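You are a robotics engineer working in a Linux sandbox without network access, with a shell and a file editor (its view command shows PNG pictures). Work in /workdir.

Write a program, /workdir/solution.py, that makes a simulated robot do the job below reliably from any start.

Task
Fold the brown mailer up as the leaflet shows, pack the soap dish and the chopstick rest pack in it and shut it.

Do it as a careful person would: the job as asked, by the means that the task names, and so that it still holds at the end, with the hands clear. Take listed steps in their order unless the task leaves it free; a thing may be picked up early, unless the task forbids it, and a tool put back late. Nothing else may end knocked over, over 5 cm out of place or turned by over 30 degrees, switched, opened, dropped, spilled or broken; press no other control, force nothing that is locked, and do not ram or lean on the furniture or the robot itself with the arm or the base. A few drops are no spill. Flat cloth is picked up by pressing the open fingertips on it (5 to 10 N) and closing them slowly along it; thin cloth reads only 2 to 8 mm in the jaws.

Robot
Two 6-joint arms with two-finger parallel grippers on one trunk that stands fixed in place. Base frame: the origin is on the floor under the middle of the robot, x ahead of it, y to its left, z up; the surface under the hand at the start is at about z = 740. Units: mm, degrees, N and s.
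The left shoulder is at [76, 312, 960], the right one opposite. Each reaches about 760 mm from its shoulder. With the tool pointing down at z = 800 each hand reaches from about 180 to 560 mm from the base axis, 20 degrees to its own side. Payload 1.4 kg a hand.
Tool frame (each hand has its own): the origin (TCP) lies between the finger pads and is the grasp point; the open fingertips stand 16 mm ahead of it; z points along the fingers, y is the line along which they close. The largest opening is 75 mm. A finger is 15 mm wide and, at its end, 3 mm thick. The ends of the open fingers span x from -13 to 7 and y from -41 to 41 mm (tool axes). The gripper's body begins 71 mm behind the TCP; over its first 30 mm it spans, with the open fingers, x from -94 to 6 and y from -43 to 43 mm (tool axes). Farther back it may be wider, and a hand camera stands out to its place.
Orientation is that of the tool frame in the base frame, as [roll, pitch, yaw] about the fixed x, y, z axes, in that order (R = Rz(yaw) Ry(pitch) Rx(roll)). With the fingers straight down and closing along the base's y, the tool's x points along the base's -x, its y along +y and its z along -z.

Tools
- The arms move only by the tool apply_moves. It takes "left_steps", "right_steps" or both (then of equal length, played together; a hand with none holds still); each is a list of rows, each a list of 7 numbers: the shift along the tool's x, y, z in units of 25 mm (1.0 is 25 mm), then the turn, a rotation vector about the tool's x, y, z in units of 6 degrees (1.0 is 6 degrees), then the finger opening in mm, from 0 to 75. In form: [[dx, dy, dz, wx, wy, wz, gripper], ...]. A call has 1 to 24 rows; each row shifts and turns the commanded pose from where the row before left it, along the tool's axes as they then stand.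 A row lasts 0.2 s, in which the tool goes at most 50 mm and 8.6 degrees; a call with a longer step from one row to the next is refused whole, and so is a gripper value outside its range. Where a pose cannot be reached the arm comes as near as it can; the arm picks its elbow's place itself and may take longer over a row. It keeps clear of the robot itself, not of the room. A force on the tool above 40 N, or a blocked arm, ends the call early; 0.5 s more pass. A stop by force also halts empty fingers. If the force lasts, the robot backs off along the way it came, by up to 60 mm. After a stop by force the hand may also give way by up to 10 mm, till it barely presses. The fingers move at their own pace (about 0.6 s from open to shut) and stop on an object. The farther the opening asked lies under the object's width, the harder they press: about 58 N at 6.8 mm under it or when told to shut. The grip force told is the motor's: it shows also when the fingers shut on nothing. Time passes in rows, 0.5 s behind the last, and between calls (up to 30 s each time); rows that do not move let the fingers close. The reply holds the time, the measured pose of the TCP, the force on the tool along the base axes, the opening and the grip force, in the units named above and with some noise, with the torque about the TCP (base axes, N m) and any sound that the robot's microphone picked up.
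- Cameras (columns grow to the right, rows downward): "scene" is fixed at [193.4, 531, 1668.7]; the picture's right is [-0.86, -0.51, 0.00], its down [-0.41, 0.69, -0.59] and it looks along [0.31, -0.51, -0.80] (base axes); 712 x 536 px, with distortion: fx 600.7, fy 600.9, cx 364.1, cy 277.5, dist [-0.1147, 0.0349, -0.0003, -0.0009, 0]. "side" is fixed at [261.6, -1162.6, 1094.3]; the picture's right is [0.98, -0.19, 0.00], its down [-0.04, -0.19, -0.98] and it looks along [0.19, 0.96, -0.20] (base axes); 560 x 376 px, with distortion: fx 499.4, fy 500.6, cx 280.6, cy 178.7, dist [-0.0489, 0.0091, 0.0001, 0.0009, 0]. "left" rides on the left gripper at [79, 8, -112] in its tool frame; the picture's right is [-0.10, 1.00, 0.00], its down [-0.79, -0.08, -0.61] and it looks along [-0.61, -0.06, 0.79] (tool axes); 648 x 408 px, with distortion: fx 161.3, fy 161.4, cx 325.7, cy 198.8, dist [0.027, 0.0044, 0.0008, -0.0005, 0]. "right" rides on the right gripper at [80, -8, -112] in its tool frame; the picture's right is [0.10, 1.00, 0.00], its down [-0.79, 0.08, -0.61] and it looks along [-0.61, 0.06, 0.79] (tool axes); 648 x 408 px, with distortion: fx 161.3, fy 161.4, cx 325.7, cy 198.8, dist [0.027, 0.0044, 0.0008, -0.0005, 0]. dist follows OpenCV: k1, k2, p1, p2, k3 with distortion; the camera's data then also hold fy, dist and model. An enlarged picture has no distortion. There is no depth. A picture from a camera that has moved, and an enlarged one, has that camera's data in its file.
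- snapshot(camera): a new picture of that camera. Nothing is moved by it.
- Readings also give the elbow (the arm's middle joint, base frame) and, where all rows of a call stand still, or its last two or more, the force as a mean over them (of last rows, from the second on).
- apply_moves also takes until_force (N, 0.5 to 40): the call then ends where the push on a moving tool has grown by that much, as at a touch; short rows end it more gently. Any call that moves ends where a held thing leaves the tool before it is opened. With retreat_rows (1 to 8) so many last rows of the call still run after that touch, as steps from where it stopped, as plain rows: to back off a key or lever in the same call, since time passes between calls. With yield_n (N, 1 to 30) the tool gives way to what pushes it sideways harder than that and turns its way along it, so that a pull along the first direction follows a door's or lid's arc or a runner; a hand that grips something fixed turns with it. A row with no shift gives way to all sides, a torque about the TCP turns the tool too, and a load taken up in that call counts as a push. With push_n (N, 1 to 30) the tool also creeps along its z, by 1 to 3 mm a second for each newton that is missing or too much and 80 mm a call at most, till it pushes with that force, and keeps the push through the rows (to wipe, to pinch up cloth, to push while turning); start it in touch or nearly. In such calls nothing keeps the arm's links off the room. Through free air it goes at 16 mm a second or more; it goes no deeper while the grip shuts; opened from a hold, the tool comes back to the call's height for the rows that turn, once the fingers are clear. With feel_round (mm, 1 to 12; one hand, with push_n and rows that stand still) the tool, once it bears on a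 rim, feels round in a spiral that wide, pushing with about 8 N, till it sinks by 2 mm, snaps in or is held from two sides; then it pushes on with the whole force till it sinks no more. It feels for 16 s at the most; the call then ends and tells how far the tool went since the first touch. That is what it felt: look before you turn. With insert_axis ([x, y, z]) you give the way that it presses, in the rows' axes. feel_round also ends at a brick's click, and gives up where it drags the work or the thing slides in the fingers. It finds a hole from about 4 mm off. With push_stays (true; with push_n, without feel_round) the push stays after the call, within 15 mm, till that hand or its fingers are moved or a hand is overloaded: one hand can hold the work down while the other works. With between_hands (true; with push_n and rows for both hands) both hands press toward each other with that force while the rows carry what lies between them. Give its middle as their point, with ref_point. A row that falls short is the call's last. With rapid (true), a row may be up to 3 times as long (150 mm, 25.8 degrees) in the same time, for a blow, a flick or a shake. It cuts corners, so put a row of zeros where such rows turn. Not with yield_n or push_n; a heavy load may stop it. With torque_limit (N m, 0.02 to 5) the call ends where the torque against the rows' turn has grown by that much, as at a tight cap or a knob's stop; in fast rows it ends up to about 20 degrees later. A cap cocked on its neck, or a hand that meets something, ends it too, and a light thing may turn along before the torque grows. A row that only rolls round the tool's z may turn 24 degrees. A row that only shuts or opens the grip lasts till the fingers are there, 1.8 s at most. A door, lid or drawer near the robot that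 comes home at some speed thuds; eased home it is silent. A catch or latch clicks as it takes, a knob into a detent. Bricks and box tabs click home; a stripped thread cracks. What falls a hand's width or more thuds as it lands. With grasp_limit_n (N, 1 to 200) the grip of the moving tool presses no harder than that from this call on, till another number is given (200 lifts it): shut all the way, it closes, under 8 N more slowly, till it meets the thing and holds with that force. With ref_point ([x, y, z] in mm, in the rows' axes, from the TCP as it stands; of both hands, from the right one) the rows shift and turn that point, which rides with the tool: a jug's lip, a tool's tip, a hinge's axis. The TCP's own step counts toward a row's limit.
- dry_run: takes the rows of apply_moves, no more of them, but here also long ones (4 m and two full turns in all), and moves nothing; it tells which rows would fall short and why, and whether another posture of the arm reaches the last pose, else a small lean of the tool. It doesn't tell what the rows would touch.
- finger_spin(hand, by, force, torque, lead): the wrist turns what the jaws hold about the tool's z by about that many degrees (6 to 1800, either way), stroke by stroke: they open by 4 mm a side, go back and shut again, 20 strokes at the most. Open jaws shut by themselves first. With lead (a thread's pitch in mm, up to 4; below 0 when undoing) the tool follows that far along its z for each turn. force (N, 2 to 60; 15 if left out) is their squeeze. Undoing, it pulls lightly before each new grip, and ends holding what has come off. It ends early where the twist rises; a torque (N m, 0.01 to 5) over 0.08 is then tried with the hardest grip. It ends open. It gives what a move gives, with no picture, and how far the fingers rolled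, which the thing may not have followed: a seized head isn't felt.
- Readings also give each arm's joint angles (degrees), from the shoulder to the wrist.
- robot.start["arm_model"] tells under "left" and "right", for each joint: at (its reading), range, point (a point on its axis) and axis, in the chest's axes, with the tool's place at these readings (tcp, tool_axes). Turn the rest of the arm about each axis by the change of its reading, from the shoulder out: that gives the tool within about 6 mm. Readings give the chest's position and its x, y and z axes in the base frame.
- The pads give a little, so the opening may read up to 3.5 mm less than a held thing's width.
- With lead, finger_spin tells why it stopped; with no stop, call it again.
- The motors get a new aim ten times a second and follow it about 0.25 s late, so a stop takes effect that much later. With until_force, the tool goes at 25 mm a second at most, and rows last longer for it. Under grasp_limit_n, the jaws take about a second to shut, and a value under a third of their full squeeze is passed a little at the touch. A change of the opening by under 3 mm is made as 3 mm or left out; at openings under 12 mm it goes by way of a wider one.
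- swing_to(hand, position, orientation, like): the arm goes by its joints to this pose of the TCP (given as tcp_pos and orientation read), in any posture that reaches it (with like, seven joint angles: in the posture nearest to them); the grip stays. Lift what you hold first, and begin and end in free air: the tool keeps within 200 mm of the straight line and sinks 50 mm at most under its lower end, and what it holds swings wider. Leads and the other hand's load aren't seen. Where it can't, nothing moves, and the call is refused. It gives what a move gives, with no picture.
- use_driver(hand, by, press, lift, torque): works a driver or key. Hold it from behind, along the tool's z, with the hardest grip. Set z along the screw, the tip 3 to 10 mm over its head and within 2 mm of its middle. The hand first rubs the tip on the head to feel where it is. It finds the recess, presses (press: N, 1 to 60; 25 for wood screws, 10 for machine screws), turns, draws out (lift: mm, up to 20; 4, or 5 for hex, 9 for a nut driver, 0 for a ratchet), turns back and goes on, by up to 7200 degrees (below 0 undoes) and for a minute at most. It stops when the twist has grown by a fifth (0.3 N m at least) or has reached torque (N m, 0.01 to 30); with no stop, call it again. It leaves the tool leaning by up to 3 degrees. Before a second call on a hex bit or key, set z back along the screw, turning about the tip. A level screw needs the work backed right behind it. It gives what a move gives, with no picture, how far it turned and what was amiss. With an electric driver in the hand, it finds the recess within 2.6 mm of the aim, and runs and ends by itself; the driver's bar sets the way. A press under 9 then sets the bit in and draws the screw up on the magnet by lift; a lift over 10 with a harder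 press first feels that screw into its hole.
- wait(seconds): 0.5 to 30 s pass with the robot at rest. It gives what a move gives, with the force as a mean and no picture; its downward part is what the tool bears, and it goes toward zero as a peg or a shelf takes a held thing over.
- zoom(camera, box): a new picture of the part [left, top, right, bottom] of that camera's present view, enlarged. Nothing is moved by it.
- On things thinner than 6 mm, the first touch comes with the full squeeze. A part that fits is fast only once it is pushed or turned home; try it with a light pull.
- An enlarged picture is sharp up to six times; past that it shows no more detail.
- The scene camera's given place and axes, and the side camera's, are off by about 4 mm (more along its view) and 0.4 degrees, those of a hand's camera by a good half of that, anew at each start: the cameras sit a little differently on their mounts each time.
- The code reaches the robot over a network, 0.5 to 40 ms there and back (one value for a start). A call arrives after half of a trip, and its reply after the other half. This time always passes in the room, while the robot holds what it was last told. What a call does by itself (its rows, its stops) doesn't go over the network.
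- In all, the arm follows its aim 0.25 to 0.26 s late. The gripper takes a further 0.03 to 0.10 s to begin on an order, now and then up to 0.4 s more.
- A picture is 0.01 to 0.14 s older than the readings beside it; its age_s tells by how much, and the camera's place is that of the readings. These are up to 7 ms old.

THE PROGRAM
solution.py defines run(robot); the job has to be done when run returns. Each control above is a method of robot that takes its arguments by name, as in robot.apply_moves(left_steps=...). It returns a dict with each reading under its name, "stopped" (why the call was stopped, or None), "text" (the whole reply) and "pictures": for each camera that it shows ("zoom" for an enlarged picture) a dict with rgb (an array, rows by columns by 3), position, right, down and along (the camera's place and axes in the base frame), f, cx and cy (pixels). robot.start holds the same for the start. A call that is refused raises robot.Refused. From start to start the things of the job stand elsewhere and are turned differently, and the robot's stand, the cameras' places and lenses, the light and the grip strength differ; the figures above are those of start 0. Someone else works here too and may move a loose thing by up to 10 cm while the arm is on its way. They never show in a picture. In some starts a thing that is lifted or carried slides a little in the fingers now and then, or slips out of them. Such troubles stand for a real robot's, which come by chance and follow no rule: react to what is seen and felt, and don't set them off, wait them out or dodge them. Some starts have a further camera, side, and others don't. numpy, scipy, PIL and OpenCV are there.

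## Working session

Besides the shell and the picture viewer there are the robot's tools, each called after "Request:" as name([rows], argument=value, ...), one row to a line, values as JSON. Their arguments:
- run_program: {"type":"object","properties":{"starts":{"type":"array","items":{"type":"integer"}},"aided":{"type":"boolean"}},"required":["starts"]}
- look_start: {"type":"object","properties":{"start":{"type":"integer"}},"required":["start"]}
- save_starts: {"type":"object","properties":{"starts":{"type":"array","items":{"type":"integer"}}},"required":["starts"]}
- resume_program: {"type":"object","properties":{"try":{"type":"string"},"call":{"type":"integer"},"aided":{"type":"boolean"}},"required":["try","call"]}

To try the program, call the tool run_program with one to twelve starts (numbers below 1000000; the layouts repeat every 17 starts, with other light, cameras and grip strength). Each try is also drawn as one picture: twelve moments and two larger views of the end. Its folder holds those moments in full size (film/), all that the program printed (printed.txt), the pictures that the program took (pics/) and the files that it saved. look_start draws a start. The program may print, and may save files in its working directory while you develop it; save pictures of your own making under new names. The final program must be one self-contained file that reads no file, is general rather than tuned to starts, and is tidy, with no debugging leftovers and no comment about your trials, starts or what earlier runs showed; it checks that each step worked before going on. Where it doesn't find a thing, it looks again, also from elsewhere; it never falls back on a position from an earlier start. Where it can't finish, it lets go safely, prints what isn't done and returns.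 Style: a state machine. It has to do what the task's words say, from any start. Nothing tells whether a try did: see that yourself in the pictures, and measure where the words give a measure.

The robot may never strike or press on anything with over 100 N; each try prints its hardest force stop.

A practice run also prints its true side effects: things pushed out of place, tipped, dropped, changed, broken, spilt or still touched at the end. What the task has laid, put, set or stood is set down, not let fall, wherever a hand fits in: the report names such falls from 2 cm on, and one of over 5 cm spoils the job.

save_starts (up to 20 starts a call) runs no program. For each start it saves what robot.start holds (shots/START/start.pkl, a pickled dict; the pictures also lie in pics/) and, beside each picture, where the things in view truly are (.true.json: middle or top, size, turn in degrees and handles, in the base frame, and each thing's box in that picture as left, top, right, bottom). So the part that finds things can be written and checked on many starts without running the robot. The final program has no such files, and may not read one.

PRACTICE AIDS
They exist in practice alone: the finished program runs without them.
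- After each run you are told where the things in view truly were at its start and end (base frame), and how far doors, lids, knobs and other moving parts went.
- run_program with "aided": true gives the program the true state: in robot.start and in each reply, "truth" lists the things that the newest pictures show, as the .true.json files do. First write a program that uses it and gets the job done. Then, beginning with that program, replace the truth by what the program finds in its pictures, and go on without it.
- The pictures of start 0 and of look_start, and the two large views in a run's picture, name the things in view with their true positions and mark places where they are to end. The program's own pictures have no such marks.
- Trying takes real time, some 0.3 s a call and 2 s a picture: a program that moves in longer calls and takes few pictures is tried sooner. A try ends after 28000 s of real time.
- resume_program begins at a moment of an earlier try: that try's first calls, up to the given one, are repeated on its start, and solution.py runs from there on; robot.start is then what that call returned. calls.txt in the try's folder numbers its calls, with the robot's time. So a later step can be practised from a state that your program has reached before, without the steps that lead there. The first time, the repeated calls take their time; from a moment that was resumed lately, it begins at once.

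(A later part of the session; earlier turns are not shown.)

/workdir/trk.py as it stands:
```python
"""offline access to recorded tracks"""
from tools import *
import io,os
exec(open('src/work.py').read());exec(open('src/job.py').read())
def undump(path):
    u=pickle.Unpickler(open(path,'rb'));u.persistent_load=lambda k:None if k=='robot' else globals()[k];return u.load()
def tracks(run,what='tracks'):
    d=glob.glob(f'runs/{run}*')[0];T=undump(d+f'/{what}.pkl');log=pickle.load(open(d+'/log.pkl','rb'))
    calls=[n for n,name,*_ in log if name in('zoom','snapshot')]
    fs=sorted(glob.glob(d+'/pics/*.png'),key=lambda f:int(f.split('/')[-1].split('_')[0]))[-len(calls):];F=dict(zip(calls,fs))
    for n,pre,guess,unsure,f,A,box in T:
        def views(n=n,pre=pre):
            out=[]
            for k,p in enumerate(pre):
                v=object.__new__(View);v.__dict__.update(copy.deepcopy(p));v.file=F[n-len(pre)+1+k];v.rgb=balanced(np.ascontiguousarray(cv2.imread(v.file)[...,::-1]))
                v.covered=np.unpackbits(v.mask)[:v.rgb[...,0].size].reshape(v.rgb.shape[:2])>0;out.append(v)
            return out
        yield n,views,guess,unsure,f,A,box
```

Request:
run_program(starts=[1005,30,1006])

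```text
start 1005: the program ran to its end; ended at 1010 s after 771 calls; force stops 0; side effects: none; picture: runs/096_start1005/film.png
truly, at the start (base frame, mm): brown mailer middle [379.0, 149.0, 741.0], turned 112.0 degrees; soap dish middle [340.0, 439.0, 749.0], turned 82.0 degrees; brown mailer inside top [376.0, 147.0, 743.0], turned 112.0 degrees; chopstick rest pack middle [334.0, -142.0, 748.0], turned -159.0 degrees; brown mailer left lid wing middle [258.0, -17.0, 741.0], turned to 0.0 degrees (shut 90.0, open 0.0); brown mailer left back ear middle [344.0, 5.0, 741.0], turned to 0.0 degrees (shut 90.0, open 0.0); brown mailer lid middle [218.0, 85.0, 741.0], turned to -0.0 degrees (shut 90.0, open 0.0); brown mailer back wall middle [298.0, 116.0, 741.0], turned to -0.0 degrees (shut 90.0, open 0.0); brown mailer tuck flap middle [142.0, 54.0, 741.0], turned to -0.0 degrees (shut 90.0, open 0.0); brown mailer left outer wall middle [427.0, 29.0, 741.0], turned to -0.0 degrees (shut 90.0, open 0.0); brown mailer left wall top middle [439.0, -2.0, 741.0], turned to 0.0 degrees (shut 90.0, open 0.0); brown mailer left inner wall middle [451.0, -32.0, 741.0], turned to 0.0 degrees (shut 90.0, open 0.0); brown mailer right wall top middle [319.0, 299.0, 741.0], turned to 0.0 degrees (shut 90.0, open 0.0); brown mailer right inner wall middle [307.0, 330.0, 741.0], turned to 0.0 degrees (shut 90.0, open 0.0); brown mailer right back ear middle [255.0, 229.0, 741.0], turned to 0.0 degrees (shut 90.0, open 0.0); brown mailer right outer wall middle [332.0, 268.0, 741.0], turned to -0.0 degrees (shut 90.0, open 0.0)
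truly, at the end (base frame, mm): brown mailer middle [406.0, 0.0, 741.0], turned -88.0 degrees; soap dish middle [408.0, 36.0, 752.0], turned 0.0 degrees; brown mailer inside top [410.0, 1.0, 743.0], turned -88.0 degrees; chopstick rest pack middle [418.0, -31.0, 751.0], turned -180.0 degrees; brown mailer lid middle [406.0, 0.0, 799.0], turned to 91.5 degrees (shut 90.0, open 0.0); brown mailer front wall middle [348.0, -1.0, 771.0], turned to 89.4 degrees (shut 90.0, open 0.0); brown mailer tuck flap middle [351.0, -1.0, 770.0], turned to 88.1 degrees (shut 90.0, open 0.0); brown mailer left wall top middle [402.0, 96.0, 801.0], turned to 92.7 degrees (shut 90.0, open 0.0); brown mailer right wall top middle [409.0, -95.0, 801.0], turned to 91.6 degrees (shut 90.0, open 0.0); brown mailer left lid wing middle [404.0, 85.0, 777.0], turned to 96.1 degrees (shut 90.0, open 0.0); brown mailer right lid wing middle [409.0, -84.0, 777.0], turned to 95.5 degrees (shut 90.0, open 0.0); brown mailer back wall middle [463.0, 2.0, 772.0], turned to 90.9 degrees (shut 90.0, open 0.0); brown mailer left front ear middle [370.0, 94.0, 770.0], turned to 89.6 degrees (shut 90.0, open 0.0); brown mailer right front ear middle [376.0, -96.0, 770.0], turned to 89.8 degrees (shut 90.0, open 0.0); brown mailer left inner wall middle [403.0, 92.0, 772.0], turned to 86.6 degrees (shut 90.0, open 0.0); brown mailer right inner wall middle [409.0, -91.0, 772.0], turned to 87.7 degrees (shut 90.0, open 0.0)
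truly, parts that move: brown mailer left lid wing turns from 90 (shut) to 0 (open) degrees: 0 at the start, -0.1 to 172 on the way, 96.1 at the end; brown mailer left back ear turns from 90 (shut) to 0 (open) degrees: 0 at the start, -61 to 161.3 on the way, 89.6 at the end; brown mailer lid turns from 90 (shut) to 0 (open) degrees: -0 at the start, -47.1 to 91.5 on the way, 91.5 at the end; brown mailer back wall turns from 90 (shut) to 0 (open) degrees: -0 at the start, -0 to 157.1 on the way, 90.9 at the end; brown mailer tuck flap turns from 90 (shut) to 0 (open) degrees: -0 at the start, -0 to 114.4 on the way, 88.1 at the end; brown mailer left outer wall turns from 90 (shut) to 0 (open) degrees: -0 at the start, -0.1 to 90.7 on the way, 89.6 at the end; brown mailer left wall top turns from 90 (shut) to 0 (open) degrees: 0 at the start, -0.3 to 97.9 on the way, 92.7 at the end; brown mailer left inner wall turns from 90 (shut) to 0 (open) degrees: 0 at the start, 0 to 110.8 on the way, 86.6 at the end
real 1470 ==fold_tuck 771

start 30: the program ran to its end; ended at 820 s after 656 calls; force stops 0; side effects: none; picture: runs/096_start30/film.png
truly, at the start (base frame, mm): brown mailer middle [323.0, -97.0, 741.0], turned -110.0 degrees; soap dish middle [337.0, 322.0, 749.0], turned -19.0 degrees; brown mailer inside top [326.0, -99.0, 743.0], turned -110.0 degrees; chopstick rest pack middle [506.0, -420.0, 748.0], turned 16.0 degrees; brown mailer left front ear middle [283.0, 45.0, 741.0], turned to -0.0 degrees (shut 90.0, open 0.0); brown mailer left outer wall middle [367.0, 23.0, 741.0], turned to -0.0 degrees (shut 90.0, open 0.0); brown mailer left wall top middle [378.0, 55.0, 741.0], turned to 0.0 degrees (shut 90.0, open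 0.0); brown mailer right outer wall middle [279.0, -218.0, 741.0], turned to -0.0 degrees (shut 90.0, open 0.0); brown mailer left inner wall middle [389.0, 86.0, 741.0], turned to 0.0 degrees (shut 90.0, open 0.0); brown mailer right wall top middle [267.0, -249.0, 741.0], turned to 0.0 degrees (shut 90.0, open 0.0); brown mailer front wall middle [241.0, -67.0, 741.0], turned to 0.0 degrees (shut 90.0, open 0.0); brown mailer right front ear middle [200.0, -181.0, 741.0], turned to -0.0 degrees (shut 90.0, open 0.0); brown mailer right back ear middle [362.0, -240.0, 741.0], turned to 0.0 degrees (shut 90.0, open 0.0); brown mailer right inner wall middle [256.0, -280.0, 741.0], turned to 0.0 degrees (shut 90.0, open 0.0); brown mailer back wall middle [405.0, -127.0, 741.0], turned to -0.0 degrees (shut 90.0, open 0.0); brown mailer left back ear middle [445.0, -14.0, 741.0], turned to 0.0 degrees (shut 90.0, open 0.0)
truly, at the end (base frame, mm): brown mailer middle [404.0, -2.0, 741.0], turned -90.0 degrees; soap dish middle [410.0, 35.0, 752.0], turned 1.0 degrees; brown mailer inside top [408.0, -2.0, 743.0], turned -90.0 degrees; chopstick rest pack middle [417.0, -33.0, 751.0], turned -1.0 degrees; brown mailer right wall top middle [404.0, -97.0, 801.0], turned to 92.7 degrees (shut 90.0, open 0.0); brown mailer left wall top middle [405.0, 93.0, 801.0], turned to 92.8 degrees (shut 90.0, open 0.0); brown mailer left front ear middle [372.0, 93.0, 771.0], turned to 89.9 degrees (shut 90.0, open 0.0); brown mailer right outer wall middle [404.0, -100.0, 772.0], turned to 89.6 degrees (shut 90.0, open 0.0); brown mailer left outer wall middle [405.0, 97.0, 772.0], turned to 89.6 degrees (shut 90.0, open 0.0); brown mailer right inner wall middle [404.0, -93.0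, 772.0], turned to 86.6 degrees (shut 90.0, open 0.0); brown mailer right lid wing middle [405.0, -86.0, 777.0], turned to 96.2 degrees (shut 90.0, open 0.0); brown mailer left inner wall middle [405.0, 90.0, 772.0], turned to 86.5 degrees (shut 90.0, open 0.0); brown mailer left lid wing middle [405.0, 83.0, 777.0], turned to 96.4 degrees (shut 90.0, open 0.0); brown mailer right back ear middle [436.0, -97.0, 770.0], turned to 89.5 degrees (shut 90.0, open 0.0); brown mailer left back ear middle [436.0, 93.0, 770.0], turned to 90.0 degrees (shut 90.0, open 0.0); brown mailer front wall middle [347.0, -2.0, 771.0], turned to 89.2 degrees (shut 90.0, open 0.0)
truly, parts that move: brown mailer left front ear turns from 90 (shut) to 0 (open) degrees: -0 at the start, -27.8 to 171.6 on the way, 89.9 at the end; brown mailer left outer wall turns from 90 (shut) to 0 (open) degrees: -0 at the start, -0.1 to 90.6 on the way, 89.6 at the end; brown mailer left wall top turns from 90 (shut) to 0 (open) degrees: 0 at the start, -0.5 to 98 on the way, 92.8 at the end; brown mailer right outer wall turns from 90 (shut) to 0 (open) degrees: -0 at the start, -0 to 90.7 on the way, 89.6 at the end; brown mailer left inner wall turns from 90 (shut) to 0 (open) degrees: 0 at the start, 0 to 108.3 on the way, 86.5 at the end; brown mailer right wall top turns from 90 (shut) to 0 (open) degrees: 0 at the start, -0.4 to 98 on the way, 92.7 at the end; brown mailer front wall turns from 90 (shut) to 0 (open) degrees: 0 at the start, 0 to 148 on the way, 89.2 at the end; brown mailer right front ear turns from 90 (shut) to 0 (open) degrees: -0 at the start, -27.8 to 172 on the way, 89.7 at the end
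real 1181 ==None 656

start 1006: the program ran to its end; ended at 847 s after 666 calls; force stops 0; side effects: none; picture: runs/096_start1006/film.png
truly, at the start (base frame, mm): brown mailer middle [331.0, 100.0, 741.0], turned -117.0 degrees; soap dish middle [352.0, 438.0, 749.0], turned -134.0 degrees; brown mailer inside top [335.0, 99.0, 743.0], turned -117.0 degrees; chopstick rest pack middle [265.0, -170.0, 748.0], turned -35.0 degrees; brown mailer right outer wall middle [272.0, -14.0, 741.0], turned to -0.0 degrees (shut 90.0, open 0.0); brown mailer right wall top middle [257.0, -43.0, 741.0], turned to 0.0 degrees (shut 90.0, open 0.0); brown mailer left front ear middle [310.0, 247.0, 741.0], turned to -0.0 degrees (shut 90.0, open 0.0); brown mailer left wall top middle [406.0, 244.0, 741.0], turned to 0.0 degrees (shut 90.0, open 0.0); brown mailer right front ear middle [199.0, 33.0, 741.0], turned to -0.0 degrees (shut 90.0, open 0.0); brown mailer left inner wall middle [421.0, 273.0, 741.0], turned to 0.0 degrees (shut 90.0, open 0.0); brown mailer left outer wall middle [391.0, 214.0, 741.0], turned to -0.0 degrees (shut 90.0, open 0.0); brown mailer right inner wall middle [242.0, -72.0, 741.0], turned to 0.0 degrees (shut 90.0, open 0.0); brown mailer right back ear middle [352.0, -46.0, 741.0], turned to 0.0 degrees (shut 90.0, open 0.0); brown mailer front wall middle [254.0, 141.0, 741.0], turned to 0.0 degrees (shut 90.0, open 0.0); brown mailer back wall middle [409.0, 60.0, 741.0], turned to -0.0 degrees (shut 90.0, open 0.0); brown mailer left back ear middle [463.0, 168.0, 741.0], turned to 0.0 degrees (shut 90.0, open 0.0)
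truly, at the end (base frame, mm): brown mailer middle [401.0, 3.0, 741.0], turned -90.0 degrees; soap dish middle [404.0, 34.0, 752.0], turned 178.0 degrees; brown mailer inside top [405.0, 3.0, 743.0], turned -90.0 degrees; chopstick rest pack middle [410.0, -31.0, 751.0], turned 0.0 degrees; brown mailer left wall top middle [401.0, 98.0, 801.0], turned to 92.8 degrees (shut 90.0, open 0.0); brown mailer right wall top middle [400.0, -93.0, 801.0], turned to 92.7 degrees (shut 90.0, open 0.0); brown mailer left front ear middle [369.0, 98.0, 771.0], turned to 89.6 degrees (shut 90.0, open 0.0); brown mailer right front ear middle [368.0, -92.0, 771.0], turned to 89.7 degrees (shut 90.0, open 0.0); brown mailer left outer wall middle [401.0, 101.0, 772.0], turned to 89.6 degrees (shut 90.0, open 0.0); brown mailer right outer wall middle [400.0, -96.0, 772.0], turned to 89.6 degrees (shut 90.0, open 0.0); brown mailer left inner wall middle [401.0, 94.0, 772.0], turned to 86.6 degrees (shut 90.0, open 0.0); brown mailer right inner wall middle [400.0, -89.0, 772.0], turned to 86.7 degrees (shut 90.0, open 0.0); brown mailer left lid wing middle [401.0, 88.0, 777.0], turned to 95.3 degrees (shut 90.0, open 0.0); brown mailer right lid wing middle [401.0, -82.0, 777.0], turned to 96.3 degrees (shut 90.0, open 0.0); brown mailer left back ear middle [432.0, 98.0, 770.0], turned to 89.6 degrees (shut 90.0, open 0.0); brown mailer right back ear middle [431.0, -93.0, 770.0], turned to 89.5 degrees (shut 90.0, open 0.0)
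truly, parts that move: brown mailer right outer wall turns from 90 (shut) to 0 (open) degrees: -0 at the start, -0 to 90.6 on the way, 89.6 at the end; brown mailer right wall top turns from 90 (shut) to 0 (open) degrees: 0 at the start, -0.4 to 97.8 on the way, 92.7 at the end; brown mailer left front ear turns from 90 (shut) to 0 (open) degrees: -0 at the start, -21.9 to 171.2 on the way, 89.6 at the end; brown mailer left wall top turns from 90 (shut) to 0 (open) degrees: 0 at the start, -0.2 to 97.9 on the way, 92.8 at the end; brown mailer right front ear turns from 90 (shut) to 0 (open) degrees: -0 at the start, -21.9 to 171.9 on the way, 89.7 at the end; brown mailer left inner wall turns from 90 (shut) to 0 (open) degrees: 0 at the start, 0 to 111.6 on the way, 86.6 at the end; brown mailer left outer wall turns from 90 (shut) to 0 (open) degrees: -0 at the start, -0.1 to 90.6 on the way, 89.6 at the end; brown mailer right inner wall turns from 90 (shut) to 0 (open) degrees: 0 at the start, 0 to 110.1 on the way, 86.7 at the end
real 1243 ==None 666
```

```bash
cd /workdir && ./q 096; python3 t36.py 096; for d in runs/096*; do echo $d $(sed -n '/==lift_edges/,/==raise_walls/p' $d/out.txt | grep -o '\[ *[0-9]*\. .*' | tr -s ' ' | tr '\n' '|'); tail -n 5 $d/out.txt | cut -c1-120; done
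```

```text
## 096_start1005 END fold_tuck 771 lid=84 topR=None topL=None

## 096_start1006 END None 666 lid=90 topR=None topL=None

## 096_start30 END None 656 lid=91 topR=None topL=None
<pack 496> [499] soap None
096_start1005 survey:34/0 place_blank:37/0 lift_edges:44/0
096_start1006 place_blank:41/0 raise_walls:41/0 lift_sides:43/0
096_start30 lift_edges:31/0 lift_sides:41/0 fold_ears:37/0 square_walls:37/0
runs/096_start1005 [397. 38.] 175 tuck=13 |[397. 46.] 176 tuck=33 |[397. 47.] 176 front=8 |[396. 43.] 176 front=24 |
==fold_tuck 760
==shut_lid 760
==press_lid 760
[765] q.79.75.50.53.80.80.80.80 [402.   1.] -88 lid=84 tuck=90 
==fold_tuck 771
runs/096_start1006 [385. 43.] -174 tuck=15 |[384. 49.] -175 tuck=33 |[384. 49.] -175 front=7 |[385. 44.] -175 front=19 |
==fold_tuck 661
==shut_lid 661
==press_lid 661
[666] q.81.75.64.61.83 [403.   2.] -90 lid=90 tuck=85 
==None 666
runs/096_start30 [381. 39.] -177 tuck=14 |[378. 50.] -177 tuck=30 |[378. 51.] -177 front=10 |[378. 45.] -177 front=25 |
==fold_tuck 651
==shut_lid 651
==press_lid 651
[656] q.83.67.64.64.84 [405.  -1.] -90 lid=91 tuck=85 
==None 656
```

```bash
cd /workdir && cp -r src src_096; ./o 096_start1005 620 672 120; sed -n '/^def track/,/^def mend/p' src/fit.py; grep -n "support\|quality" src/fit.py
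```

```text
[624] q.85.81 [406. 1.] -88 wingL=96 lid=-24 tuck=32
==fold_tuck 624
[637] q.79.61 [403. 1.] -88 lid=4 tuck=54
==shut_lid 637
[653] q.73.69.65.62.58 [403. 0.] -88 lid=49 tuck=115
[661] q.81.74.52.59.55 [403. 1.] -88 lid=91 tuck=85
==fold_tuck 661
==shut_lid 661
==press_lid 661
[666] q.79.70.56.54.81 [402. 1.] -88 lid=87 tuck=87
==fold_tuck 672
==shut_lid 672
==press_lid 672
def track(views, guess, unsure, fast):
    """Fit the mailer near a guess; unsure tells for some creases by how many degrees the guess may be off."""
    def known(pending):
        return ~np.any([CARRIED[name] for name in pending] + [~CARRIED["floor"]], 0)

    pending = [name for name in CREASES if name in unsure and name not in fast]
    for view in views:
        learn_card(view, guess)
    mailer = fit_mailer(views, guess, FLAT, {}, (24, 18, 14, 10, 7, 5, 3), known(pending))
    while pending:
        name = pending.pop(0)
        panels = CARRIED[name] & known(pending)
        changes = np.arange(-2.5 * unsure[name], 2.51 * unsure[name], 1.5 if name.startswith(("inner", "back")) else 2.5)
        limits = (-8, 100) if name.startswith(("outer", "inner")) else (-60, 130)
        options = [mailer.copy(**{name: np.clip(guess.angles[name] + change, *limits)}) for change in changes]
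        scores = [sum(edge_support(view, option, panels) for view in views) for option in options]
        mailer = options[int(np.argmax(scores - (changes / unsure[name]) ** 2))]
    loose = {name: 4.0 if name in unsure else 1.5 for name in FOLDS if name not in fast}
    mailer = fit_mailer(views, mailer, [5, 5, 0.3, 0.2, 0.2, 2], loose, (7, 5, 4, 3, 3))
    mailer.support += sum(filling(view, mailer) for view in views if view.name not in HANDS)
    return mailer


def mend(views, mailer, fast):
293:    mailer.quality, mailer.support = found.sum() / max(sought.sum(), 1.0), found.sum() - 0.5 * sought.sum()
297:def edge_support(view, mailer, panels):
328:        scores = [sum(edge_support(view, option, panels) for view in views) for option in options]
332:    mailer.support += sum(filling(view, mailer) for view in views if view.name not in HANDS)
343:            gain = min(other.support - mailer.support, sum(other.found.values()) - sum(mailer.found.values()))
```

```bash
cd /workdir && wc -l src/*.py && grep -n "def " src/job.py
```

```text
run 073 (aided): 1,3,4,10 ok; 6 roll_side force stops; 7 wings rest 85 / tops 82 -> lid blocked, tracker took lid as shut
run 074-076: roll at r=14 (r=8 jams on top), tabs force top<=70 while on floor; click at top 80; light-grip stroke down ratchets. Wings need rest>=89 (push 167); re-push after blocked lid works. t24.py (tuck trace), t25.py (side trace)
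run 077: seat press landed 5 mm outward (stiction, random 0.3-0.5 deg a joint; not learnable) -> Rig.land closed loop
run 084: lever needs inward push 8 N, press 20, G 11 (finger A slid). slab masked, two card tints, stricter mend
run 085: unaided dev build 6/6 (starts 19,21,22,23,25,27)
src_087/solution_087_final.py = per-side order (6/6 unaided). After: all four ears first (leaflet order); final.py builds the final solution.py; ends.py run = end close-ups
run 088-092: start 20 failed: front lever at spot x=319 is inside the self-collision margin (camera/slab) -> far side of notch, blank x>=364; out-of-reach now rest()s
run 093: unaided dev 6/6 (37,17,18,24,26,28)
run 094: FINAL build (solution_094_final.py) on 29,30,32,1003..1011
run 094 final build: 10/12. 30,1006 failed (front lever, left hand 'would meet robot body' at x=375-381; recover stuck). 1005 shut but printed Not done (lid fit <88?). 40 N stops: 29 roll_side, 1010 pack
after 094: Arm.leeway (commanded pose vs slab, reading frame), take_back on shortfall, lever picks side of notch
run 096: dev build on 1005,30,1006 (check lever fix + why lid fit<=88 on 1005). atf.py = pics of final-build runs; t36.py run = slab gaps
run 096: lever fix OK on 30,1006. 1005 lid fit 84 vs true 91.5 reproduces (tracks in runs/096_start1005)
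  137 src/base.py
  142 src/find.py
  347 src/fit.py
  468 src/job.py
  106 src/model.py
  333 src/rig.py
  328 src/work.py
 1861 total
10:    def __init__(self, robot):
16:    def survey(self):
44:    def clear_table(self):
46:        def ways(arm, item):
63:    def place_blank(self):
75:    def lift_edges(self):
87:    def raise_walls(self):
89:        def lift(crease, lean, way):
90:            def aim(angle, radius, moment):
102:        def plan():
106:        def lean_on(arm, angle, force, tilt):
136:    def place_box(self):
142:    def sides(self):
146:    def side_edge(self, tag):
149:    def pin_beside(self, holder, tag, force=11):
152:    def lift_sides(self):
161:    def fold_ears(self):
163:        def sweep(side, _, way):
164:            def aim(angle, load):
184:    def square_walls(self):
186:        def push(side, lean, way):
200:    def look_at_side(self, *outcomes):
206:    def raise_side(self):
221:    def roll(self, arm, tag, home):
223:        def path(crease, lean, way):
224:            def aim(outer, knee, radius, force, behind=0.0):
244:    def roll_side(self):
246:        def squeeze():
263:    def side_stands(self):
271:    def press_side(self, arm, tag, force, tilt):
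273:        def path(crease, lean, way):
279:    def seat_side(self):
291:    def pack(self):
293:        def ways(_, item):
319:    def at_tuck(self, arm, lid, tuck, press=0.0, bend=0.0, close=0.0):
326:    def pinch_tuck(self, arm, press):
333:    def fold_wings(self):
335:        def sweep():
336:            def aim(angle, load):
354:    def fold_tuck(self):
356:        def plan():
373:    def astride_fold(self, lid, tuck, rest, gap=0.0, slack=0.0):
385:    def shut_lid(self):
387:        def plan():
420:    def press_lid(self):
422:        def press(crease, lean, way):
435:    def recover(self):
453:def run(robot):
```

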